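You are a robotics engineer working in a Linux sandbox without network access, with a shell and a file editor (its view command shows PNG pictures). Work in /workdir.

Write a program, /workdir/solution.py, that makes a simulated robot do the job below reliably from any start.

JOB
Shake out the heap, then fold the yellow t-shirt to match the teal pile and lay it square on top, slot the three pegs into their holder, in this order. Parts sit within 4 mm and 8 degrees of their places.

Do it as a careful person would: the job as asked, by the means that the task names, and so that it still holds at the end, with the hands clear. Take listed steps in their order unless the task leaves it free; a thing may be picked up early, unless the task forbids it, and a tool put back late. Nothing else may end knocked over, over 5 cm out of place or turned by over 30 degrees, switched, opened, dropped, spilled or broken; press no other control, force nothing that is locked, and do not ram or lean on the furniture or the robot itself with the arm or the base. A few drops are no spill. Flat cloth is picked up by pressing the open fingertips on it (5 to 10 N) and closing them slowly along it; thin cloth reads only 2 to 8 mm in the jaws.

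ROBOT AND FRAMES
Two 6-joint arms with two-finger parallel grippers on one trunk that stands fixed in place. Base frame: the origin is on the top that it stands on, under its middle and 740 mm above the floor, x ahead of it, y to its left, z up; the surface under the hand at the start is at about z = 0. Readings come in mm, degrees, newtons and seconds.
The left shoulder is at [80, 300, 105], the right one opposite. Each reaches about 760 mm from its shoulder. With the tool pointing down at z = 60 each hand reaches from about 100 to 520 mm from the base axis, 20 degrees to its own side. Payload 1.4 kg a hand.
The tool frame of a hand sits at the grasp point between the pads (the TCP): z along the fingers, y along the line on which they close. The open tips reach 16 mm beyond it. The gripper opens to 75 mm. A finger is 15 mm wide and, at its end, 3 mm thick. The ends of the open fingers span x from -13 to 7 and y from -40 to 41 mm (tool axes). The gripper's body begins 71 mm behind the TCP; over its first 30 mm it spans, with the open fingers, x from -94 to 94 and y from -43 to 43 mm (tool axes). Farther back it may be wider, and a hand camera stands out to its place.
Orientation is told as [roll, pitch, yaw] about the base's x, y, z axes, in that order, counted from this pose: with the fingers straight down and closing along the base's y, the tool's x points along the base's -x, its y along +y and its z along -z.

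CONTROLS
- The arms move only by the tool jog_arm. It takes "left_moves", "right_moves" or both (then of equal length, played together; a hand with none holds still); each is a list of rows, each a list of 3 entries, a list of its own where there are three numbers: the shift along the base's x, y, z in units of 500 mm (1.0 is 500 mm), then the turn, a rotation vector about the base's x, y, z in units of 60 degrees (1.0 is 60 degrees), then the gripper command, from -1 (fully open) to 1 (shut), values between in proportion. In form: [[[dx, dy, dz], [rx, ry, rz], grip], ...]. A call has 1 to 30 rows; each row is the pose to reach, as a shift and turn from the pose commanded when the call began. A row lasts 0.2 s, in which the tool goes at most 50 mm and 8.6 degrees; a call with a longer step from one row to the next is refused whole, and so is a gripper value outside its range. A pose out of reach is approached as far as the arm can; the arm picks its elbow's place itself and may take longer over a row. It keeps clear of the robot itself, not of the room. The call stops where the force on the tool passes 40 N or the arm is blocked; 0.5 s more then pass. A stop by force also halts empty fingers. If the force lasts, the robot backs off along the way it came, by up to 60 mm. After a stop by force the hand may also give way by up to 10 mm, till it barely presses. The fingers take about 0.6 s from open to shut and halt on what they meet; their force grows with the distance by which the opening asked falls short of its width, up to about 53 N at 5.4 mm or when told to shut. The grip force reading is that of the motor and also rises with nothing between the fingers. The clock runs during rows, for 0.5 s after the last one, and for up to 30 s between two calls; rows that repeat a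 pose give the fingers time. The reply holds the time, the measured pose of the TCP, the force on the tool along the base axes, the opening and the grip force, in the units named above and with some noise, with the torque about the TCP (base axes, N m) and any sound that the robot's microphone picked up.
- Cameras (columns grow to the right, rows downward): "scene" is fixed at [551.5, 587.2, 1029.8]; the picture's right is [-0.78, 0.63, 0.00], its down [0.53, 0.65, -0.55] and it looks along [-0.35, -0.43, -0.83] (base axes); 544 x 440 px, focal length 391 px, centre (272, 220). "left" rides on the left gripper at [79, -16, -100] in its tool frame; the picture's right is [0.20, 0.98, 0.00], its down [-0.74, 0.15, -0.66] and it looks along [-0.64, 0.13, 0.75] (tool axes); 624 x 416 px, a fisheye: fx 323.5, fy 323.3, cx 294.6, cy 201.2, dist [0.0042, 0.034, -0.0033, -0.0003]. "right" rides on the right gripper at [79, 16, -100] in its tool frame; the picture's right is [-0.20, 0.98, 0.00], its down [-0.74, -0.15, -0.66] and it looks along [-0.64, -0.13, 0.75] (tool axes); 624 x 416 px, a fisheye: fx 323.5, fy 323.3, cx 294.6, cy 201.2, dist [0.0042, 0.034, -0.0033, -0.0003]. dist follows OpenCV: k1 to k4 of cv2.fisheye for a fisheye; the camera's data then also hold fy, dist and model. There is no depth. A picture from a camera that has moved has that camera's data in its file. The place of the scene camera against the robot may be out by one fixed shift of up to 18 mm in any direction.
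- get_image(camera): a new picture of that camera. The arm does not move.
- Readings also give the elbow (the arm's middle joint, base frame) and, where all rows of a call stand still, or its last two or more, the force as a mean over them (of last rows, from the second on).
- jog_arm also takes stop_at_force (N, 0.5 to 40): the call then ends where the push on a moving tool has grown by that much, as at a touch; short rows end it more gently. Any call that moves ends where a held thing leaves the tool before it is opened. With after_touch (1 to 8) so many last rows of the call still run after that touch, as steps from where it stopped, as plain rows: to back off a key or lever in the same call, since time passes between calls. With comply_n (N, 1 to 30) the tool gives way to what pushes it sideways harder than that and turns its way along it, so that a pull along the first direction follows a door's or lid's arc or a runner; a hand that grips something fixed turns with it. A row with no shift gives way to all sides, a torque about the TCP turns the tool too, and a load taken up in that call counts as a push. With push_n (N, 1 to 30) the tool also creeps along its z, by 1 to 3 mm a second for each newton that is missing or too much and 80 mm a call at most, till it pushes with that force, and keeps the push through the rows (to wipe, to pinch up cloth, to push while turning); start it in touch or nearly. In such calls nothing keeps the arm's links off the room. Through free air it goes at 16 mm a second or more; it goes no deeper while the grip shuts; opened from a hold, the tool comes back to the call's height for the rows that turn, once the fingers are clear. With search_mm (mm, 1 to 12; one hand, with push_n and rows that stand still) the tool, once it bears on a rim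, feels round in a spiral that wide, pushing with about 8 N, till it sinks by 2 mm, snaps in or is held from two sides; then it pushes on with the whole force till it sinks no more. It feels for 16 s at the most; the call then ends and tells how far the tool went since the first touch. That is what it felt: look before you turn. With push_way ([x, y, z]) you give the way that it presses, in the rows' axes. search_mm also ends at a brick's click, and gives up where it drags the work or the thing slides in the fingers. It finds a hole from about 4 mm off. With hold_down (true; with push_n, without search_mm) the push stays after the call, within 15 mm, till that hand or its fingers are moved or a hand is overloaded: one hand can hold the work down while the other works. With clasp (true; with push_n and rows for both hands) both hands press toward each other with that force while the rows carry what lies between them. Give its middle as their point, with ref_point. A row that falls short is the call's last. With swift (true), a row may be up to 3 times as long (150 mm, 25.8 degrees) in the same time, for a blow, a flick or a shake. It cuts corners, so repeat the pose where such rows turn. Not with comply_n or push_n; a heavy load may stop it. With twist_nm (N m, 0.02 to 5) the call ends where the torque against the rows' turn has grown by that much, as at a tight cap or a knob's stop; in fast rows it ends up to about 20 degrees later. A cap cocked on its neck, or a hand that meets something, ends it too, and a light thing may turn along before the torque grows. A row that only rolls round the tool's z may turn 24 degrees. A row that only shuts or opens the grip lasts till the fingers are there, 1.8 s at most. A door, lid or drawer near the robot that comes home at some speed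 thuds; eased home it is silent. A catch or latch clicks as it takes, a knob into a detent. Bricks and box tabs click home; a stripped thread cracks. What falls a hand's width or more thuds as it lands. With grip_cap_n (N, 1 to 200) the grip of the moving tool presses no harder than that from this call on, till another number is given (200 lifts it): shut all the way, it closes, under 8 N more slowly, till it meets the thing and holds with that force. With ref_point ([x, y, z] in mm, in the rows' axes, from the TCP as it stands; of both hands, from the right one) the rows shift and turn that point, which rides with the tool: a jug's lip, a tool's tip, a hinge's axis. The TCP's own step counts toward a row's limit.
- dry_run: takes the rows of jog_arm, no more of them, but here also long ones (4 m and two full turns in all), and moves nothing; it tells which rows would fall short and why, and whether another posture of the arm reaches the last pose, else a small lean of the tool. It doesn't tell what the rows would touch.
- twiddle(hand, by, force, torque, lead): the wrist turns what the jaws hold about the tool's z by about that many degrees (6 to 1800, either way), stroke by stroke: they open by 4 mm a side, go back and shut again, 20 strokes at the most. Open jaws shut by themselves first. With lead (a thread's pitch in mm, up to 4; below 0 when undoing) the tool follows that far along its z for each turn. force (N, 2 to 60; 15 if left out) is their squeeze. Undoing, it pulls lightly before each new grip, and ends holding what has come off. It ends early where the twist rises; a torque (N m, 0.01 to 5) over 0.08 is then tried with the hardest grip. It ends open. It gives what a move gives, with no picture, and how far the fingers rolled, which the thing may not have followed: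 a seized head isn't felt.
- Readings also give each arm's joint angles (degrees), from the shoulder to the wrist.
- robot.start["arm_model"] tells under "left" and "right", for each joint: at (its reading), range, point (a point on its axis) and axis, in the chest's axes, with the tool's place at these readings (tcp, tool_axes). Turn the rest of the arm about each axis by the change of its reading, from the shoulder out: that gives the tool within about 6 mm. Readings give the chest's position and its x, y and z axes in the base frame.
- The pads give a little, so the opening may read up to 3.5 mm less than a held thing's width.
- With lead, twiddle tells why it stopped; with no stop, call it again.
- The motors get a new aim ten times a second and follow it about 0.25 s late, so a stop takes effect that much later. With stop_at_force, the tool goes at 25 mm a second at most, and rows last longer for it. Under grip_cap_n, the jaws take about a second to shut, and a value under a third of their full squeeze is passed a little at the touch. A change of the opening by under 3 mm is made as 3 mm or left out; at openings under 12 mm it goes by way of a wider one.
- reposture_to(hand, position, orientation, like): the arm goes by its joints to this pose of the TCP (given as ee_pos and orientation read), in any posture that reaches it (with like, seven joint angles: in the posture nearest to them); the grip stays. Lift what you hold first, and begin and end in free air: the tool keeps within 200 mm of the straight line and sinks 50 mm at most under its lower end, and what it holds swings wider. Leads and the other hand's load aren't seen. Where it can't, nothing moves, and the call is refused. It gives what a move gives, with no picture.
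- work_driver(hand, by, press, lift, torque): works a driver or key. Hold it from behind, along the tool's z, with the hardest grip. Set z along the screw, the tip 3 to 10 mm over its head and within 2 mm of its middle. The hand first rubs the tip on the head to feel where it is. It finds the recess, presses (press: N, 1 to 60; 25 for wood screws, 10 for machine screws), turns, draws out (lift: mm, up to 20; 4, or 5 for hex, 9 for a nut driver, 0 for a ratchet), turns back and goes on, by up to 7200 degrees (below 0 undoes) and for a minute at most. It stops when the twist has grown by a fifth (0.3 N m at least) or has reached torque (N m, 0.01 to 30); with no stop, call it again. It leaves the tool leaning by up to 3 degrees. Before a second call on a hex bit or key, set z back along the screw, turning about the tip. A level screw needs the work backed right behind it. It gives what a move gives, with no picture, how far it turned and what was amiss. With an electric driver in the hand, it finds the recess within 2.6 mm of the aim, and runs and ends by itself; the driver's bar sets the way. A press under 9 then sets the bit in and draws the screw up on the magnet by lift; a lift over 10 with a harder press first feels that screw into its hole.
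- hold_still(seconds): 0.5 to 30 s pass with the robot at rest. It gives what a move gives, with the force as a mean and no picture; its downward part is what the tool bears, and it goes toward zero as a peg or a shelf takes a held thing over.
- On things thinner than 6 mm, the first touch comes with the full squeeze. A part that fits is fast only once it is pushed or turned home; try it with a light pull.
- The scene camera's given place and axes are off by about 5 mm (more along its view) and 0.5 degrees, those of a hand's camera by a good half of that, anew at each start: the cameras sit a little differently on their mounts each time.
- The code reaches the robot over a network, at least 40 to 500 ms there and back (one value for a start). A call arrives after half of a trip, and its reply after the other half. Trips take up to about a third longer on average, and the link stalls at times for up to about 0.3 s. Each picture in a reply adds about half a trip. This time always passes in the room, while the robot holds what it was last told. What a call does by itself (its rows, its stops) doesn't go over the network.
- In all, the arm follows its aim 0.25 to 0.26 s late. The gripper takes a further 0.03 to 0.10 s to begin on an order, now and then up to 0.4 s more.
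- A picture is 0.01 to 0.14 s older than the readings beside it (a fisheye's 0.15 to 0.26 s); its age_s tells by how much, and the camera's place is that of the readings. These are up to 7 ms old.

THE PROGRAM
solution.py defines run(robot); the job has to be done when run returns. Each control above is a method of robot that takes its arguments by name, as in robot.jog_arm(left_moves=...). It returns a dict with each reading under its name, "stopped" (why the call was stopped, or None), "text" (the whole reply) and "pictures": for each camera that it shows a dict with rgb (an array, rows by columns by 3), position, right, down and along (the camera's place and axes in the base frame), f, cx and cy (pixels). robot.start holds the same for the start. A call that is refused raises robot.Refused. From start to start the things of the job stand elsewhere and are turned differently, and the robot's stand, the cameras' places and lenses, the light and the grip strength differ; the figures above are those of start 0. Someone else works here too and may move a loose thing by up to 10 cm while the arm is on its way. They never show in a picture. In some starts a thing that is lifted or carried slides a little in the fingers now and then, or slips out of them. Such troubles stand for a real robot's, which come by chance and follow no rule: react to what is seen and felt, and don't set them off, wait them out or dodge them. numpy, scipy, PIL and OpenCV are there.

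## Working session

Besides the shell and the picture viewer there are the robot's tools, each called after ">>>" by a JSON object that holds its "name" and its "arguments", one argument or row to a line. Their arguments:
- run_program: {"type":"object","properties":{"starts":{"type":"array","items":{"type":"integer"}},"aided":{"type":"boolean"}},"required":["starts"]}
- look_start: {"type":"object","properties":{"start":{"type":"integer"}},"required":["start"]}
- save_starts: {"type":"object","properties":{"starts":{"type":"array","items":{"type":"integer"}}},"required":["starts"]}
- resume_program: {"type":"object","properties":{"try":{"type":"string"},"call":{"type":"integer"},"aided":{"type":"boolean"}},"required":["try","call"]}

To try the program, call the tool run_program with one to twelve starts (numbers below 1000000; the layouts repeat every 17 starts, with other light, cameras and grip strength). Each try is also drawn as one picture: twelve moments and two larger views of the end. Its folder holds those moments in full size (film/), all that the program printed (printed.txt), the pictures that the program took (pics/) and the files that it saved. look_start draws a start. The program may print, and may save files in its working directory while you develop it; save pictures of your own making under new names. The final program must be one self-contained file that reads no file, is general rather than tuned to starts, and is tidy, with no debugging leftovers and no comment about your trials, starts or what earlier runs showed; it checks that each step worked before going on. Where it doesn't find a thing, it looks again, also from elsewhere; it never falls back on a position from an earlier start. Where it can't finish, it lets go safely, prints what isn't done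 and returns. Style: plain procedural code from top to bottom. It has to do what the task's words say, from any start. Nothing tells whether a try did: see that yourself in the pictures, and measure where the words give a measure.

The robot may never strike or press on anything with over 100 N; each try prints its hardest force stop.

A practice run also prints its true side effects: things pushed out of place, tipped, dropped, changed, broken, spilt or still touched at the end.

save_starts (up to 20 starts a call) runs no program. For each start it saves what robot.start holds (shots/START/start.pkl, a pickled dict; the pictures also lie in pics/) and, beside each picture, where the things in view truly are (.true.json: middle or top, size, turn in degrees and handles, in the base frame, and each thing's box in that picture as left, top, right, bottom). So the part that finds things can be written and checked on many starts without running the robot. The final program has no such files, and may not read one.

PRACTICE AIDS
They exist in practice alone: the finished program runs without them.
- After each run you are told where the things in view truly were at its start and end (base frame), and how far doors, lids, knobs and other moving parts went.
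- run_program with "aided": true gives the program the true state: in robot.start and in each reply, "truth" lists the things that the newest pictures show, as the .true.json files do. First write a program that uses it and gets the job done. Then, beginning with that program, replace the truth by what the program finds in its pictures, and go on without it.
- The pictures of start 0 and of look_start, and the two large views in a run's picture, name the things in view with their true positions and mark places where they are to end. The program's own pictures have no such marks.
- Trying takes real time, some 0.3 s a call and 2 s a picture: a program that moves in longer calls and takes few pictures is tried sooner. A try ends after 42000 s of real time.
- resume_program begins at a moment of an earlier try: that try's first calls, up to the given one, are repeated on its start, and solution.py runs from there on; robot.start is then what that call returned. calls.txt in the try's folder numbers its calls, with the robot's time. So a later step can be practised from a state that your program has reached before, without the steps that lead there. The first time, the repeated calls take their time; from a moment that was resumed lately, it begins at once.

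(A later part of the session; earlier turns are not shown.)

View /tmp/a.png

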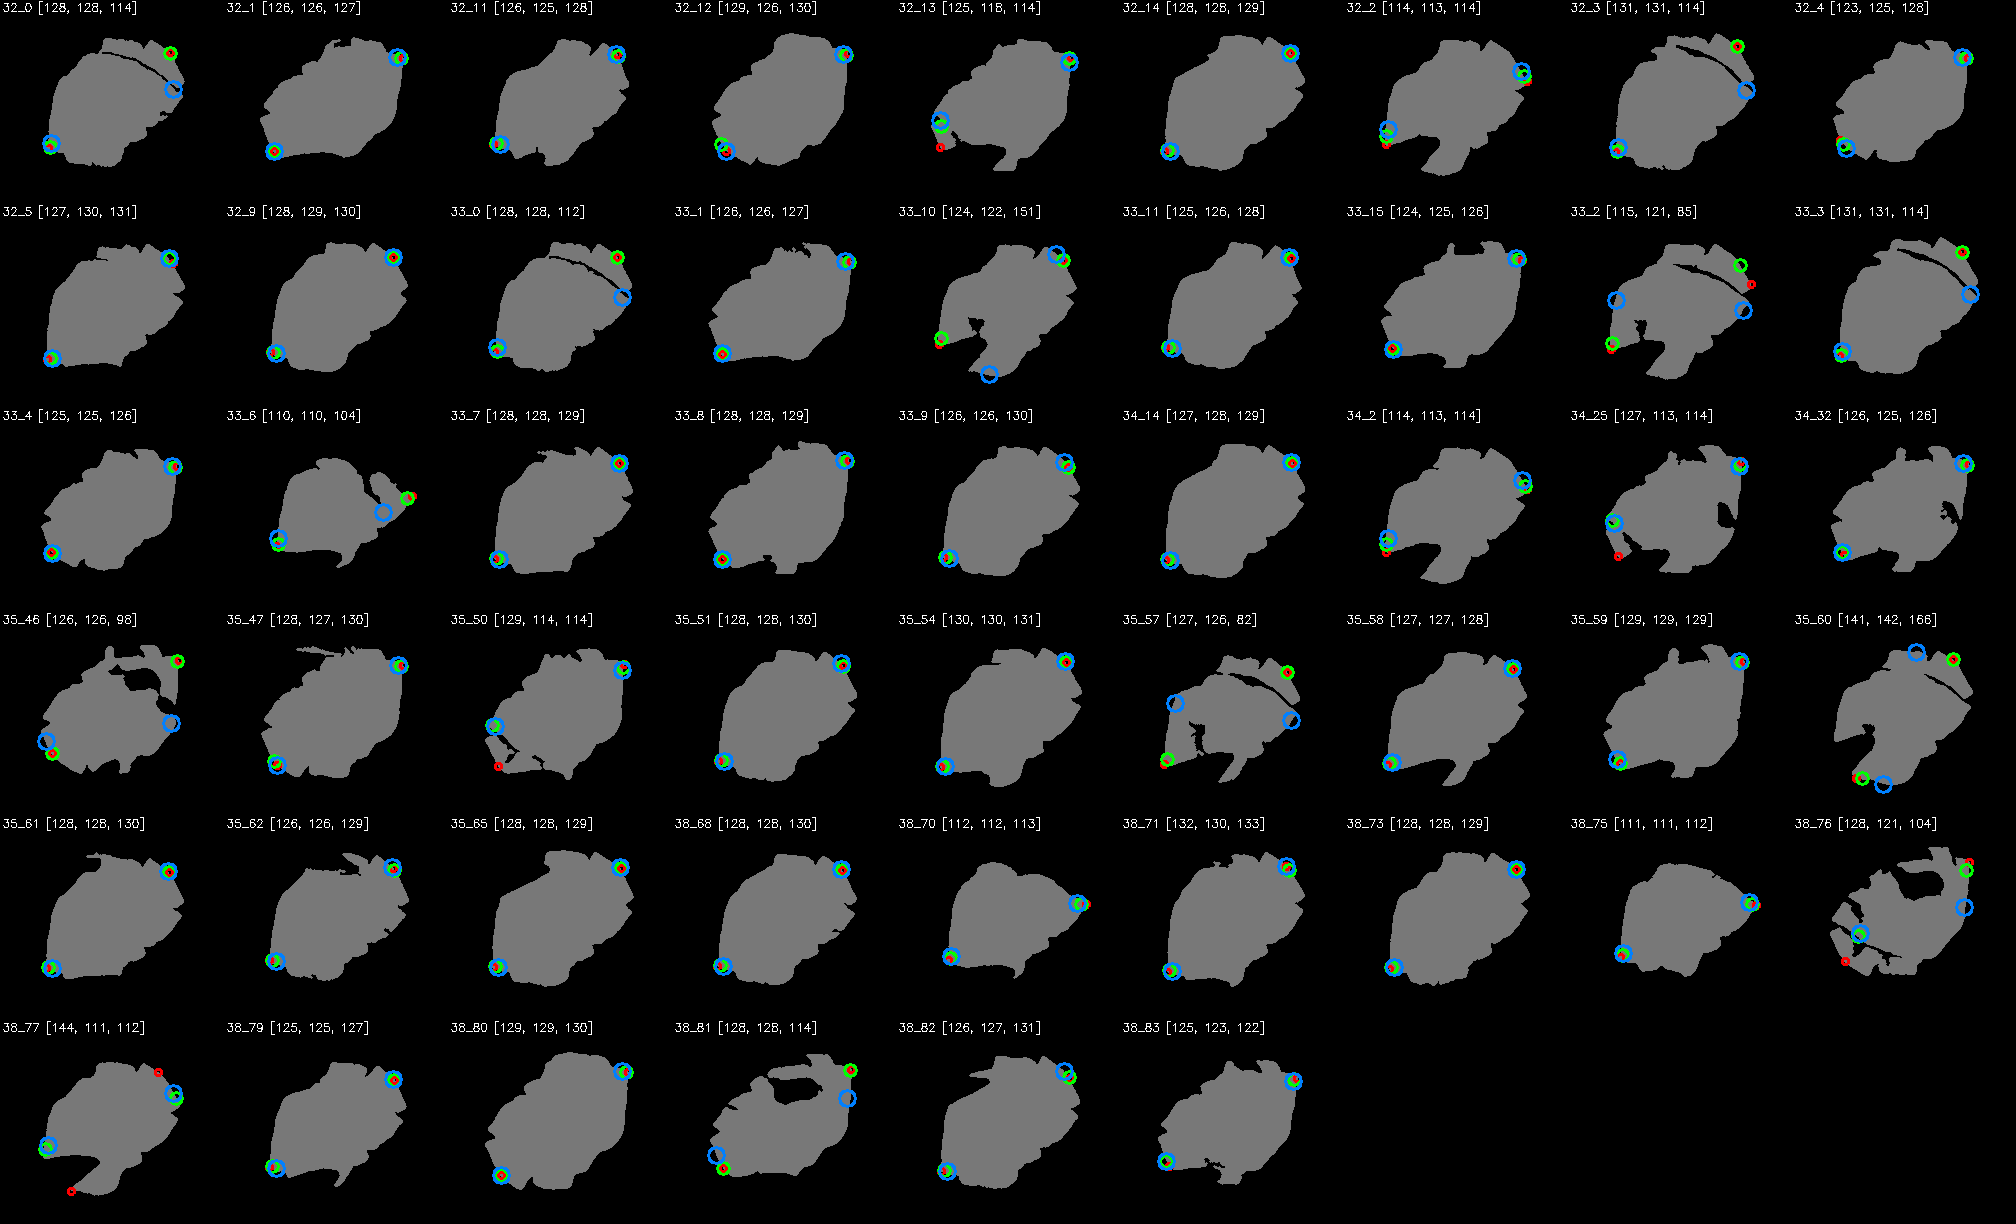

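```bash
cd /workdir; wc -l src/*.py; cat src/a_arm.py
```

```text
   350 src/a_arm.py
   324 src/b_see.py
   228 src/c_cloth.py
   492 src/d_shirt.py
   381 src/e_pegs.py
    53 src/f_job.py
   112 src/fake.py
    11 src/fk.py
     1 src/ids.py
    50 src/job11.py
    32 src/job13.py
    58 src/job14.py
    48 src/job15.py
    18 src/job16.py
    32 src/job17.py
    11 src/job18.py
    41 src/job19.py
    40 src/job23.py
    10 src/job24.py
    44 src/job26.py
    37 src/job28.py
    46 src/job31.py
    44 src/job32.py
    23 src/job33.py
    26 src/job34.py
    33 src/job35.py
    31 src/job36.py
    41 src/z_dbg.py
  2617 total
import re
from itertools import product

import cv2
import numpy as np
from scipy.ndimage import map_coordinates
from scipy.optimize import least_squares
from scipy.spatial.transform import Rotation as Rot

HANDS = ("left", "right")
SIDE = {"left": 1, "right": -1}
OTHER = {"left": "right", "right": "left"}
BASE = {"left": np.array([60.0, 300.0]), "right": np.array([60.0, -300.0])}
TOOL_DOWN = np.diag([-1.0, 1.0, -1.0])
TIP = np.array([-3.0, 0.0, 16.0])  # middle of the fingertips, in the tool frame
WRIST_TO_TIP = TIP + [43.5, 0, 166.5]
UP = np.array([0.0, 0.0, 1.0])
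AHEAD = np.array([1.0, 0.0])
JOINT_RANGE = np.array([[-140, -84, 28, -83, -83, -113], [140, 114, 168, 83, 83, 113]])
# Balls that stand for the left arm (the right one mirrors y): link, centre in the link's frame, radius.
BALLS = np.array([
    [0, 0, 0, 137, 64], [0, 0, -10, 262, 58], [1, 0, -5, 70, 39], [1, 0, -5, 125, 25], [1, 0, -7, 180, 24],
    [1, -5, -19, 265, 22], [2, 0, -25, 49, 20], [2, -78, 0, 79, 30], [2, -35, 0, 79, 25], [3, 7, -13, 36, 20],
    [4, 8, 0, -83, 30], [4, -82, -38, -92, 14], [4, -88, 35, -92, 12], [4, 81, -23, -135, 14],
    [4, 70, 26, -98, 10], [4, -45, 0, -100, 25], [4, 3, 0, -10, 14]])
RADII = BALLS[:, 4]
ALONG_EDGE = (1, 0.12, 0.12)  # cloth bends freely about the fingertips' edge, the tool's x
SAME_SLOPE = ((0.15, 1, 0.15), (0.15, 1, 0.15), (0.15, 13, 0.15))  # the jaws close as steeply as asked
SAME_FACING = ((0.2, 0.1, 0.1), (0.5, 8, 0.5), (0.2, 0.1, 0.1))  # what hangs from the jaws keeps facing the robot
# Usual errors and their spread: of the six joints and the hand's droop (degrees), then of a camera's mount
# (shifts in mm, turns in degrees).
ARM_ERRORS = np.array([[0, 0.2, 0.3, 0.9, 0, 0, 1.3, 0, 0, 0, 0, 0, 0],
                       [1.3, 0.5, 0.6, 1.8, 1.7, 2, 0.3, 1.5, 1.5, 1.5, 0.3, 0.3, 0.3]])
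SCENE_ERRORS = np.array([[0, 0, 0, 0, 0, 0], [10, 10, 10, 0.4, 0.4, 0.5]])
ERRORS = {"left": ARM_ERRORS, "right": ARM_ERRORS, "scene": SCENE_ERRORS}
PATIENCE = 800  # seconds after which the shirt is not shaken any more

state = {}  # the robot, its newest readings and their errors, the openings asked of the jaws and what they pinch


class Setback(Exception):
    """A step did not work out."""


TROUBLE = (Setback, ValueError, IndexError)  # the last two arise where a picture shows too little of a thing


# ---------------------------------------------------------------- geometry

def unit(v):
    v = np.asarray(v, float)
    return v / (np.linalg.norm(v) + 1e-12)


def at(p, z):
    return np.array([p[0], p[1], z], float)


def left_of(d):
    return np.array([-d[1], d[0]])


def angle(d):
    return np.degrees(np.arctan2(d[1], d[0]))


def heading(degrees):
    return np.array([np.cos(np.radians(degrees)), np.sin(np.radians(degrees))])


def turn(axis, degrees):
    """Rotations about one axis."""
    return Rot.from_rotvec(np.multiply.outer(np.radians(degrees), unit(axis))).as_matrix()


def tilt(lean):
    """Turn that leans the fingertips along `lean`, by its length in degrees."""
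    return turn([lean[1], -lean[0], 0], np.hypot(*lean))


def tool(yaw, lean=(0, 0)):
    return tilt(lean) @ turn(UP, yaw) @ TOOL_DOWN


def axes_from(x, z):
    """Tool axes with this x, and z as near to the given one as that allows."""
    x = unit(x)
    z = unit(z - x * (x @ z))
    return np.column_stack([x, np.cross(z, x), z])


def turn_by(degrees):
    """The rotation with this rotation vector."""
    return cv2.Rodrigues(np.radians(degrees))[0]


def turn_between(Ra, Rb):
    return np.degrees(Rot.from_matrix(Rb @ Ra.T).as_rotvec())


def between(a, b, t):
    """The pose a share t of the way from a to b. A pose is (place of the fingertips, tool axes as columns)."""
    return a[0] + (b[0] - a[0]) * t, turn_by(turn_between(a[1], b[1]) * t) @ a[1]


# ---------------------------------------------------------------- arm model

def joints(hand, p, R):
    """Joint angles for a pose or a stack of poses. Beyond reach the elbow bends backward."""
    wrist = p - R @ WRIST_TO_TIP - at(BASE[hand], 105)
    swing = np.arctan2(wrist[..., 1], wrist[..., 0])
    cos, sin = np.cos(swing)[..., None], np.sin(swing)[..., None]
    out, left, up = cos * R[..., 0, :] + sin * R[..., 1, :], cos * R[..., 1, :] - sin * R[..., 0, :], R[..., 2, :]
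    pitch = np.arctan2(out[..., 2], up[..., 2]) % (2 * np.pi)
    r = np.hypot(wrist[..., 0], wrist[..., 1]) - 20 - 73.9 * np.sin(pitch)
    h = wrist[..., 2] - 73.9 * np.cos(pitch)
    c = (r * r + h * h - 264 ** 2 - 252.2 ** 2) / (2 * 264 * 252.2)
    bend = np.arccos(np.clip(c, -1, 1)) - np.maximum(0, c - 1)
    shoulder = np.arctan2(r, h) - np.arctan2(252.2 * np.sin(bend), 264 + 252.2 * np.cos(bend))
    elbow = bend + np.radians(13.77)
    x = out * np.cos(pitch)[..., None] - up * np.sin(pitch)[..., None]
    return np.degrees(np.stack([swing, shoulder, elbow, pitch - shoulder - elbow,
                                np.arcsin(np.clip(left[..., 2], -1, 1)), np.arctan2(-x[..., 1], x[..., 0])], -1))


def frames(hand, q):
    """Origins and axes of the links for a stack of joint angles; the last one is the tool's pose."""
    x, y, z = np.eye(3)
    swing = turn(z, q[:, 0])
    upper, fore, wrist = [swing @ turn(y, a) for a in (q[:, 1], q[:, 1:3].sum(1) - 13.77, q[:, 1:4].sum(1))]
    neck = wrist @ turn(x, -q[:, 4])
    axes = [upper, fore, wrist, neck, neck @ turn(z, q[:, 5])]
    steps = [at(BASE[hand], 105) + 20 * swing @ x, 264 * upper @ z, 252.2 * fore @ z, 73.9 * wrist @ z,
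             axes[4] @ WRIST_TO_TIP]
    return np.cumsum(steps, 0), np.array(axes)


def twists(hand, p, R, point):
    """How a point on the hand shifts and turns for one degree of each joint, and of the hand's droop."""
    origins, axes = [part[:, 0] for part in frames(hand, joints(hand, p, R)[None])]
    lines = np.array([UP, *[axes[0][:, 1]] * 3, -axes[2][:, 0], R[:, 2], np.cross(UP, R[:, 2])])
    pivots = np.array([at(BASE[hand], 0), *origins[[0, 1, 2, 3, 3, 2]]])
    return np.hstack([np.radians(np.cross(lines, point - pivots)), lines])


def trued(hand, p, R, sign=1):
    """The true pose for a read one, or with a sign of -1 the other way round."""
    twist = sign * state["errors"][hand][:7] @ twists(hand, p, R, p)
    return p + twist[:3], turn_by(twist[3:]) @ R


def balls(hand, q):
    """Centres of the arm's balls, for each row of joint angles."""
    origins, axes = frames(hand, np.atleast_2d(q))
    link = BALLS[:, 0]
    return np.swapaxes(origins[link], 0, 1) + np.einsum("bnij,bj->nbi", axes[link], BALLS[:, 1:4] * [1, SIDE[hand], 1])


def gap(a, b):
    """Least distance between two arms, given by their balls."""
    return (np.linalg.norm(a[:, :, None] - b[:, None], axis=-1) - RADII[:, None] - RADII).min((1, 2))


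def strain(hand, q, other, floor):
    """By how much postures break the joints' ranges or come too near the arm's own axis, the table,
    the trunk or the other arm."""
    own = balls(hand, q)
    shoulder, elbow, pitch = np.radians([q[:, 1], q[:, 1:3].sum(1) - 13.77, q[:, 1:4].sum(1)])
    excess = [
        (12 - 264 * np.sin(shoulder) - 252.2 * np.sin(elbow) - 73.9 * np.sin(pitch)) / 4,
        np.maximum(JOINT_RANGE[0] - q, q - JOINT_RANGE[1]).max(1),
        np.minimum(q[:, 2] - 123, q[:, 2] + 0.35 * q[:, 3] - 146),
        (50 - q[:, 2]) / 12,
        (floor + 6 + RADII - own[..., 2])[:, :-1].max(1),
        (58 + RADII - np.linalg.norm(own[..., :2], axis=-1)).max(1),
        (106 + RADII - np.linalg.norm(own - at(BASE[OTHER[hand]], 72), axis=-1)).max(1),
        np.zeros(len(q)) if other is None else (40 - gap(own, other)) / 2]
    return (np.maximum(0, excess) ** 2).sum(0)


def plan(wishes, care=1, floor=0, before=None):
    """Tool axes, as near to each hand's wish as the arms can take them.

    A wish is (places, axes). `care` weighs the errors of the axes' components (base axes by tool axes);
    `before` holds the poses just before, from which the arms are to get there by a short way and clear of each other.
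    """
    dice = np.random.default_rng(0)
    best = {h: (before or wishes)[h][1] for h in wishes}
    arms = {h: None if h in wishes else balls(h, joints(h, *pose(h))) for h in HANDS}
    total, halfway = {}, dict(arms)
    for spread in (30, 22, 15, 10, 6, 3, 1.5):
        for h, (places, wish) in wishes.items():
            turns = Rot.from_rotvec(dice.normal(0, spread, (120 if before else 500, 3)), degrees=True).as_matrix()
            R = np.concatenate([[best[h], wish], turns @ best[h]])
            cost = ((R - wish) ** 2 * care).sum((1, 2))
            for p in np.atleast_2d(places):
                q = joints(h, p, R)
                cost += strain(h, q, arms[OTHER[h]], floor) / 30 + (np.maximum(0, abs(q[:, 4]) - 55) / 50) ** 2
            if before:
                change = q - joints(h, *before[h])
                passing = balls(h, q - change / 2)
                cost += ((change / 55) ** 4).sum(1)
                if halfway[OTHER[h]] is not None:
                    cost += np.maximum(0, 36 - gap(passing, halfway[OTHER[h]])) ** 2 / 120
                halfway[h] = passing[cost.argmin()][None]
            best[h], arms[h], total[h] = R[cost.argmin()], balls(h, q[cost.argmin()]), cost.min()
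    return best, sum(total.values())


def planned(stations, care, floor=0):
    """Stations (dicts of the hands' wished poses), cut short and given axes that the arms can take."""
    done = [{h: pose(h) for h in stations[0]}]
    for a, b in zip(done[:1] + list(stations), stations):
        steps = 1 + int(max(max(np.linalg.norm(b[h][0] - a[h][0]) / 70,
                                np.linalg.norm(turn_between(a[h][1], b[h][1])) / 25) for h in b))
        for t in np.linspace(0, 1, steps + 1)[1:]:
            wishes = {h: between(a[h], b[h], t) for h in b}
            axes, cost = plan(wishes, care, floor, done[-1])
            done.append({h: (wishes[h][0], axes[h]) for h in b})
            trace(done[-1], wishes, cost)  #dbg
    return done[1:]


# ---------------------------------------------------------------- moving

def time_left():
    return PATIENCE - state["readings"]["time_s"]


def reading(hand, name):
    return state["readings"][hand + "_" + name]


def read_pose(hand):
    R = Rot.from_euler("xyz", reading(hand, "orientation"), degrees=True).as_matrix() @ TOOL_DOWN
    return np.array(reading(hand, "ee_pos"), float) + R @ TIP, R


def pose(hand):
    return trued(hand, *read_pose(hand))


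def rows_between(a, b, step, degrees):
    """How many rows of at most this step and turn lie between two stations (dicts of the hands' poses)."""
    return max(max(np.linalg.norm(b[h][0] - b[h][1] @ TIP - a[h][0] + a[h][1] @ TIP) / step,
                   np.linalg.norm(turn_between(a[h][1], b[h][1])) / degrees) for h in a)


def play(rows, **options):
    """Play each hand's rows of (place, axes, opening); tells why they were stopped, if they were.

    A row that an arm cannot take ends a call. The next call then leads on to the row behind it.
    """
    origin, pace = {h: pose(h) for h in rows}, 3 if options.get("swift") else 1
    while all(rows.values()):
        lead = int(rows_between(origin, {h: own[0] for h, own in rows.items()}, 47 * pace, 8 * pace))
        call = {h: [*[(*between(origin[h], own[0], (k + 1) / (lead + 1)), own[0][2]) for k in range(lead)], *own][:30]
                for h, own in rows.items()}
        moves = {}
        for hand, own in call.items():
            p0, R0 = trued(hand, *origin[hand], -1)
            moves[hand + "_moves"] = []
            for place, axes, opening in own:
                p, R = trued(hand, place, axes, -1)
                moves[hand + "_moves"].append([((p - R @ TIP - p0 + R0 @ TIP) / 500).tolist(),
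                                               (turn_between(R0, R) / 60).tolist(),
                                               float(np.clip(1 - opening / 37.5, -1, 1))])
                state["opening"][hand] = opening
        try:
            reply = state["readings"] = state["robot"].jog_arm(**moves, **options)
        except state["robot"].Refused as refusal:
            state["readings"] = state["robot"].hold_still(seconds=0.5)
            log('REFUSED', refusal)  #dbg
            return str(refusal)
        note(call)  #dbg
        if reply["stopped"]:
            state["opening"].update({h: 10 for h in rows if h + " hand): the held thing left" in reply["stopped"]})
            return reply["stopped"]
        short = re.search(r"out of reach.*?row (\d+)", reply["text"])
        origin = {h: pose(h) if short else call[h][-1][:2] for h in rows}
        rows = {h: own[max(1, (int(short[1]) if short else 30) - lead):] for h, own in rows.items()}
    return None


def go(*stations, step=44, opening=None, wait=0, rest=0, **options):
    """Straight moves through stations (dicts of the hands' poses), in rows of at most `step` mm,
    with `wait` rows at the first station and `rest` rows at the last."""
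    path = [{h: pose(h) for h in stations[0]}, *stations]
    degrees = 20 if options.get("swift") else 7.5
    total = np.cumsum([0] + [1e-6 + rows_between(a, b, step, degrees) for a, b in zip(path, path[1:])])
    marks = np.interp(np.linspace(0, total[-1], int(total[-1]) + 2)[1:], total, np.arange(len(path)))
    rows = {h: [] for h in path[0]}
    for mark in sorted([*marks, *[1] * wait, *[marks[-1]] * rest]):
        i = min(int(mark), len(path) - 2)
        for h, own in rows.items():
            own.append((*between(path[i][h], path[i + 1][h], mark - i),
                        state["opening"][h] if opening is None else opening))
    return play(rows, **options)


def shifted(hands, shift):
    """The hands' poses, moved by one shift."""
    return {h: (pose(h)[0] + shift, pose(h)[1]) for h in hands}


def fly(goals, above=120, opening=None, least_gap=-np.inf):
    """Quick moves of empty hands by their joints at a safe height, one after the other where they would meet."""
    ends = [{h: pose(h) for h in goals}, goals]
    if max(np.linalg.norm((goals[h][0] - pose(h)[0])[:2]) + np.linalg.norm(turn_between(goals[h][1], pose(h)[1]))
           for h in goals) < 50:
        return go(goals, opening=opening, rest=1)
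    raised = []
    for end in ends:
        wishes = {h: (at(p, max(p[2], above)), R) for h, (p, R) in end.items()}
        axes = plan(wishes, floor=above - 40)[0]
        raised.append({h: (wishes[h][0], axes[h]) for h in goals})
    first, last = [{h: joints(h, *end.get(h, pose(h))) for h in HANDS} for end in raised]
    t = np.linspace(0, 1, 25)
    routes = []
    for share, lead in ((1, "left"), (0.7, "left"), (0.7, "right"), (0.5, "left"), (0.5, "right")):
        q = {h: first[h] + np.outer(np.clip((t if h == lead else t - 1 + share) / share, 0, 1), last[h] - first[h])
             for h in HANDS}
        routes.append((sum(strain(h, q[h], balls(OTHER[h], q[OTHER[h]]), 0).max() for h in goals) - 40 * share, q))
    log('  fly', [round(r[0]) for r in routes])  #dbg
    route = min(routes, key=lambda r: r[0])[1]
    if gap(*[balls(h, route[h]) for h in HANDS]).min() < least_gap:
        raise Setback("the arms are in each other's way")
    tools = {h: [part[-1] for part in frames(h, q)] for h, q in route.items()}
    middle = [{h: (at(tools[h][0][i], max(tools[h][0][i][2], above)), tools[h][1][i]) for h in goals}
              for i in range(len(t))]
    return go(*middle, goals, step=100, opening=opening, rest=1, swift=True)


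def park(centre=(340, 0), radius=260, hands=HANDS):
    """Put the arms where they hide least of a patch of the table from the scene camera."""
    eye = np.array(state["robot"].start["pictures"]["scene"]["position"], float)
    spots = np.array([at(centre + r * radius * heading(a), 0) for r in (0.5, 1) for a in range(0, 360, 15)])
    sight = (eye - spots) / np.linalg.norm(eye - spots, axis=1)[:, None]
    goals = {}
    for hand in hands:
        options = []
        for swing, r in product((70, 100, 130), (250, 380)):
            out = heading(SIDE[hand] * swing)
            goal = at(BASE[hand] + r * out, 150), tool(angle(out), out * 12)
            miss = np.linalg.norm(np.cross(balls(hand, joints(hand, *goal))[0, :, None] - spots, sight), axis=-1)
            options.append(((miss < np.maximum(RADII, 45)[:, None] + 25).any(0).sum() + swing / 100 + r / 1000, goal))
        goals[hand] = min(options, key=lambda o: o[0])[1]
    fly(goals, above=140)
```

```bash
cd /workdir; cat src/b_see.py
```

```text
# ---------------------------------------------------------------- seeing

def look(camera):
    """A new picture, with the camera's pose corrected for the errors known so far."""
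    reply = state["robot"].get_image(camera=camera)
    picture = reply["pictures"][camera]
    eye, effects = np.array(picture["position"], float), np.eye(6)
    if camera in HANDS:
        p, R = read_pose(camera)
        effects = np.vstack([twists(camera, p, R, eye), np.kron(np.eye(2), R.T)])
    twist = state["errors"][camera] @ effects
    axes = {name: turn_by(twist[3:]) @ picture[name] for name in ("right", "down", "along")}
    picture = dict(picture, position=eye + twist[:3], effects=effects, **axes)
    keep(camera, reply, picture)  #dbg
    return picture


def project(picture, points):
    axes = np.array([picture["right"], picture["down"], picture["along"]], float)
    q = (points - picture["position"]) @ axes.T
    if "dist" in picture:
        r = np.hypot(q[..., 0], q[..., 1]) + 1e-9
        theta = np.arctan2(r, q[..., 2])
        scale = theta * np.polyval(list(picture["dist"])[::-1] + [1], theta ** 2) / r
    else:
        scale = 1 / np.maximum(q[..., 2], 1)
    return (picture["cx"] + picture["f"] * q[..., 0] * scale,
            picture["cy"] + picture.get("fy", picture["f"]) * q[..., 1] * scale)


def grid(centre, half, step, along=AHEAD):
    """Places on the table, row by row along `along`; `half` is the half length and half width."""
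    s, t = np.meshgrid(*[np.arange(-v, v + step / 2, step) for v in np.broadcast_to(half, 2)], indexing="ij")
    return np.asarray(centre[:2], float) + s[..., None] * along + t[..., None] * left_of(along)


def sample(picture, points):
    """The picture's colours at a grid of points; black where it does not show them."""
    u, v = project(picture, points)
    smooth = cv2.GaussianBlur(np.asarray(picture["rgb"], np.float32), (0, 0), 0.6)
    return cv2.remap(smooth, u.astype(np.float32), v.astype(np.float32), cv2.INTER_LINEAR)


def top_view(picture, places, z):
    return sample(picture, np.dstack([places, np.full(places.shape[:2], float(z))]))


def disc(pixels):
    return cv2.getStructuringElement(cv2.MORPH_ELLIPSE, (int(pixels) | 1, int(pixels) | 1))


def morph(mask, operation, pixels):
    return cv2.morphologyEx(mask.astype(np.uint8), operation, disc(pixels)) > 0


def yellowness(view):
    r, g, b = view[..., 0], view[..., 1], view[..., 2]
    return np.where(r > g - 12, (g - b - 0.7 * (r - g)) / (g + 60), 0)


def yellow(view, step, least=0.11):
    """Yellow cloth, with the narrow highlights on it that the camera shows as white."""
    cloth = yellowness(view) > np.where(view[..., 2] < view[..., 1] / 2, 0.11, least)
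    white = (view[..., :2].min(-1) > 246) & ~cloth
    narrow = white & ~morph(morph(white, cv2.MORPH_OPEN, 24 / step), cv2.MORPH_DILATE, 16 / step)
    return cloth | (narrow & morph(cloth, cv2.MORPH_DILATE, 20 / step))


def deep_yellow(view, step):
    """The same, without the pale wood of the board under the pile."""
    return yellow(view, step, 0.165)


def teal(view, step):
    r, g, b = view[..., 0], view[..., 1], view[..., 2]
    return (g - r > 0.13 * (g + 40)) & (b - r > 0.72 * (g - r))


def pieces(mask, places, weight=1.0):
    """The places of each connected part of a mask, holes included; the weightiest comes first."""
    step = np.linalg.norm(places[0, 1] - places[0, 0])
    mask, weight, found = morph(mask, cv2.MORPH_OPEN, 4 / step), np.broadcast_to(weight, mask.shape), []
    for outline in cv2.findContours(mask.astype(np.uint8), cv2.RETR_EXTERNAL, cv2.CHAIN_APPROX_NONE)[0]:
        if cv2.contourArea(outline) * step ** 2 > 120:
            found.append(cv2.drawContours(np.zeros(mask.shape, np.uint8), [outline], -1, 1, -1) > 0)
    return [places[inside] for inside in sorted(found, key=lambda inside: -weight[inside].sum())]


def patches(picture, colour, centre, half, step, heights):
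    """Points of the table under each thing of a colour that fills these heights; the largest comes first."""
    places = grid(centre, half, step)
    views = [top_view(picture, places, z) for z in heights]
    weight = np.clip(yellowness(views[0]) - 0.15, 0.001, 0.1) if colour is yellow else 1.0
    return pieces(np.all([colour(view, step) for view in views], 0), places, weight)


def in_view(picture, hand, places, z):
    """Which places a hand's picture shows, clear of its own fingers."""
    p, R = pose(hand)
    free = np.zeros(np.shape(picture["rgb"]), np.float32)
    free[2:-90, 2:-2] = 1
    for side in (1, -1):
        corners = [(x, side * (reading(hand, "grip_width") / 2 + y), depth) for depth, width, thickness in
                   ((2, 10, 5), (-35, 15, 12), (-75, 22, 28)) for x in (-width, width) for y in (-4, thickness)]
        pixels = np.column_stack(project(picture, p + np.array(corners) @ R.T)).astype(np.int32)
        cv2.fillConvexPoly(free, cv2.convexHull(pixels), (0, 0, 0))
    return top_view(dict(picture, rgb=free), places, z)[..., 0] > 0.99


def raster(points, centre, half, step, along=AHEAD):
    """Which cells of a grid hold points."""
    mask = np.zeros(grid(centre, half, step).shape[:2], bool)
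    cells = np.int32(np.floor(((points - centre[:2]) @ np.column_stack([along, left_of(along)]) + half) / step + 0.51))
    cells = cells[((cells >= 0) & (cells < mask.shape)).all(1)]
    mask[cells[:, 0], cells[:, 1]] = True
    return mask


def offset(picture, hand, colour, heights, outline, p, guess):
    """By how much a hand's picture shows a known outline shifted around p, and how well the two agree then."""
    step, half, reach = 2.5, 100, 45
    places = grid(p + guess, half, step)
    seen = np.all([colour(top_view(picture, places, z), step) for z in heights], 0)
    weight = np.exp(-((places - p - guess) ** 2).sum(-1) / 2 / 55 ** 2)
    weight *= np.all([in_view(picture, hand, places, z) for z in heights], 0)
    known = raster(outline, p, half + reach, step)
    agreed = cv2.matchTemplate(np.float32(2 * known - 1), np.float32((2 * seen - 1) * weight), cv2.TM_CCORR)
    agreed /= weight.sum() + 1
    shifts = -grid((0, 0), reach, step)
    best = np.unravel_index((agreed - (shifts ** 2).sum(-1) / 150 ** 2).argmax(), agreed.shape)
    return guess + shifts[best], agreed[best] * ((seen * weight).sum() > 0.015 * weight.sum())


def footprint(*search):
    return (patches(*search) + [np.zeros((0, 2))])[0]


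def nearby(points, p, radius):
    return points[np.linalg.norm(points - p[:2], axis=1) < radius]


def tip_of(points, out):
    reach = points @ out
    return points[reach > reach.max() - 3].mean(0)


def corner_of(points, side, end):
    """Where a thing's side and end meet; `side` and `end` point outward, at right angles."""
    p = tip_of(points, unit(side + end))
    for _ in range(2):
        back, inward = (p - points) @ end, (p - points) @ side
        along_side = points[(back > 12) & (back < 36)]
        along_end = points[(inward > 6) & (inward < 32)]
        if min(len(along_side), len(along_end)) < 10:
            break
        p = side * np.percentile(along_side @ side, 99) + end * np.percentile(along_end @ end, 99)
    return p


def farthest_pair(points):
    hull = cv2.convexHull(points.astype(np.float32))[:, 0].astype(float)
    apart = np.linalg.norm(hull[:, None] - hull, axis=-1)
    return hull[list(np.unravel_index(apart.argmax(), apart.shape))]


def box_of(points, toward=AHEAD):
    """Middle, axis (the one nearest to `toward`), length and width of the tightest box."""
    centre, _, degrees = cv2.minAreaRect(points.astype(np.float32))
    axis = max((heading(degrees + k) for k in (0, 90, 180, 270)), key=lambda d: d @ toward)
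    return np.array(centre), axis, np.ptp(points @ axis), np.ptp(points @ left_of(axis))


def see_shirt(thick=6):
    """The shirt's footprint in the scene camera, with the arms out of the way."""
    park()
    state["scene"] = look("scene")
    points = footprint(state["scene"], yellow, (350, 60), (300, 560), 2, (thick / 2,))
    if len(points) < 2000:
        raise Setback("the yellow shirt is not in sight")
    return points


def camera_mount(hand):
    """Where the hand's camera sits, and its axes (right, down, along) as rows, in the tool frame."""
    picture, (p, R) = state["readings"]["pictures"][hand], read_pose(hand)
    return R.T @ (picture["position"] - p), np.array([picture[name] for name in ("right", "down", "along")]) @ R


def look_down(hand, target, height, roll=0, beside=False):
    """A picture from as nearly straight above `target` as the hand's camera gets, with the wrist rolled
    by about so many degrees. The target shows between the open fingers, or beside the nearly shut ones."""
    mount, axes = state["mount"][hand]
    sight, out = unit(([0.7, -0.18, 1] if beside else [0, -0.15, 1]) @ axes), unit(target[:2] - BASE[hand])
    other = balls(OTHER[hand], joints(OTHER[hand], *pose(OTHER[hand])))
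    options = []
    for back, aside in product(range(-80, 400, 40), (0, -60, 60)):
        eye = target + at(left_of(out) * aside - out * back, height)
        R = turn(target - eye, np.arange(0, 360, 10)) @ Rot.align_vectors([unit(target - eye)], [sight])[0].as_matrix()
        p = eye - R @ mount
        q = joints(hand, p, R)
        cost = np.hypot(back, aside) + 0.3 * abs(q[:, 5] - roll) + 10 * strain(hand, q, other, 60)
        options.append((cost.min(), p[cost.argmin()], R[cost.argmin()]))
    _, p, R = min(options, key=lambda o: o[0])
    fly({hand: (p, R)}, above=min(170, p[2]), opening=13 if beside else 75)
    go(shifted([hand], 0))
    return look(hand)


def sharpened(points):
    """The shirt's footprint from the scene camera, corrected wherever the right hand's camera sees it from above."""
    centre, z = box_of(points)[0], 8
    picture, places, rough = look_down("right", at(centre, z), 330), grid(centre, 280, 2), raster(points, centre, 280, 2)
    close = yellow(top_view(picture, places, z), 2) & morph(rough, cv2.MORPH_DILATE, 41)
    found = pieces(np.where(in_view(picture, "right", places, z), close, rough), places)
    if not found or len(found[0]) < 0.6 * len(points):
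        raise Setback("the cloth is not where it was seen")
    return found[0]


def see_folded(colour, centre, z):
    """The footprint of a folded shirt as the right hand sees it from high above, and that picture."""
    picture = look_down("right", at(centre, z), 400, beside=True)
    points = footprint(picture, colour, centre, 200, 2, (z,))
    if len(points) < 5000:
        raise Setback("the cloth is not where it was seen")
    return points, picture


def outline_of(points, centre, axis):
    """How far a folded shirt's edges lie from a centre, ahead along the axis, left, behind and right;
    and by how much anything sticks out beyond each."""
    edges, tips = [], []
    for out in (axis, left_of(axis), -axis, -left_of(axis)):
        s, bands = (points - centre) @ out, np.round((points - centre) @ left_of(out) / 8)
        profile = [s[bands == band].max() for band in np.unique(bands)]
        edges.append(np.percentile(profile, 65))
        tips.append(max(profile))
    return np.array(edges), np.subtract(tips, edges)


def neckline(picture, hand, centre, half, opening, z):
    """How clearly a hand's picture shows the front collar's arc, open toward `opening`, and where."""
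    places = grid(centre, np.add(half, 70), 1, opening)
    view = top_view(picture, places, z)
    cloth = morph(yellow(view, 1) & in_view(picture, hand, places, z), cv2.MORPH_ERODE, 9)
    shade = np.log(view[..., 1] + view[..., 2] + 20)
    s, t = np.mgrid[-12:13, -12:13]
    scores = []
    for depth in (42, 54, 66):
        lines = []
        for u in np.linspace(-0.9, 0.9, 11):
            normal = unit([1, -2 * u * depth / 55])
            across, along = (s * normal[0] + t * normal[1]) / 1.3, (s * normal[1] - t * normal[0]) / 4.5
            kernel = (across ** 2 - 1) * np.exp(-(across ** 2 + along ** 2) / 2)
            dark = cv2.dilate(cv2.filter2D(shade, -1, kernel - kernel.mean()) * cloth, disc(7))
            lines.append(np.roll(dark, (-round(depth * u * u), -round(55 * u)), (0, 1))[70:-70, 70:-70])
        scores.append(np.percentile(lines, 25, axis=0))
    score = np.max(scores, 0)
    return score.max(), places[70:-70, 70:-70][np.unravel_index(score.argmax(), score.shape)]


# ---------------------------------------------------------------- calibrating

EDGE_HEIGHT = 4  # of the outline of a flat shirt
# Views of the flat shirt: aim (from the hem, and toward the hand's side), the camera's height, the wrist's roll.
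VIEWS = ((30, 110, 190, -70), (30, -110, 210, 70), (380, 110, 190, 70), (380, -110, 190, -70),
         (200, 0, 330, 0), (60, 0, 230, 0))


def on_table(eye, sights):
    return eye + sights * (EDGE_HEIGHT - eye[2]) / sights[:, 2:]


def shirt_edge(picture, hand, centre):
    """Lines of sight to the shirt's outline in a hand's picture."""
    places = grid(centre, 330, 1.5)
    cloth = raster(footprint(picture, yellow, centre, 330, 1.5, (EDGE_HEIGHT,)), centre, 330, 1.5)
    edge = morph(cloth, cv2.MORPH_GRADIENT, 3) & morph(in_view(picture, hand, places, EDGE_HEIGHT), cv2.MORPH_ERODE, 9)
    sights = np.column_stack([places[edge], np.full(edge.sum(), EDGE_HEIGHT)])[::9] - picture["position"]
    return sights[-sights[:, 2] > 0.5 * np.linalg.norm(sights, axis=1)]


def fit_errors(outline, eye, views):
    """Further errors of the arms and cameras with which the hands' views of the shirt's edge fall on its outline
    as the scene camera shows it from `eye`, and the median distance that is left."""
    centre = outline.mean(0)
    inside = np.uint8(raster(outline, centre, 400, 2))
    distance = cv2.distanceTransform(1 - inside, cv2.DIST_L2, 0) - cv2.distanceTransform(inside, cv2.DIST_L2, 0)
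    distance = 2 * cv2.GaussianBlur(np.float64(distance - 0.5 * np.sign(distance)), (0, 0), 1.5)

    def errors_of(x):
        return {name: part * ERRORS[name][1] for name, part in zip(ERRORS, np.split(x[1:], [13, 26]))}

    def distances(x):
        errors, places = errors_of(x), []
        for hand, picture, sights in views:
            twist = errors[hand] @ picture["effects"]
            places.append(on_table(picture["position"] + twist[:3], sights @ turn_by(twist[3:]).T))
        seen = on_table(eye, (np.vstack(places) - eye - errors["scene"][:3]) @ turn_by(errors["scene"][3:]))
        return map_coordinates(distance, (seen[:, :2] - centre + 400).T / 2, order=1, mode="nearest") - 3 * x[0]

    x = np.zeros(33)
    for limit in (40, 12, 5):
        x = least_squares(lambda x: np.append(limit * np.tanh(distances(x) / limit) / 7, x), x, max_nfev=15).x
    log('  calibrated', 'grow', (3 * x[0]).round(1), 'left', np.percentile(abs(distances(x)), [50, 80, 95]).round(1), len(distances(x)))  #dbg
    return errors_of(x), np.median(abs(distances(x)))


def calibrate(hem, along):
    """Find the errors of the arms and cameras from views of the flat shirt's corners in many postures."""
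    park()
    scene, views = look("scene"), []
    outline = footprint(scene, yellow, hem + along * 200, 400, 2, (EDGE_HEIGHT,))
    for hand in HANDS:
        for s, t, height, roll in VIEWS:
            target = hem + along * s + left_of(along) * t * SIDE[hand]
            picture = look_down(hand, at(target, 0), height, roll * SIDE[hand])
            views.append((hand, picture, shirt_edge(picture, hand, hem + along * 200)))
        park()
    errors, left = fit_errors(outline, scene["position"], views)
    if left > 4:
        raise Setback("the cameras do not agree on where the shirt lies")
    state.update(errors={name: state["errors"][name] + errors[name] for name in errors}, calibrated=True)
    log('  errors', {k: v.round(1).tolist() for k, v in state['errors'].items()})  #dbg
```

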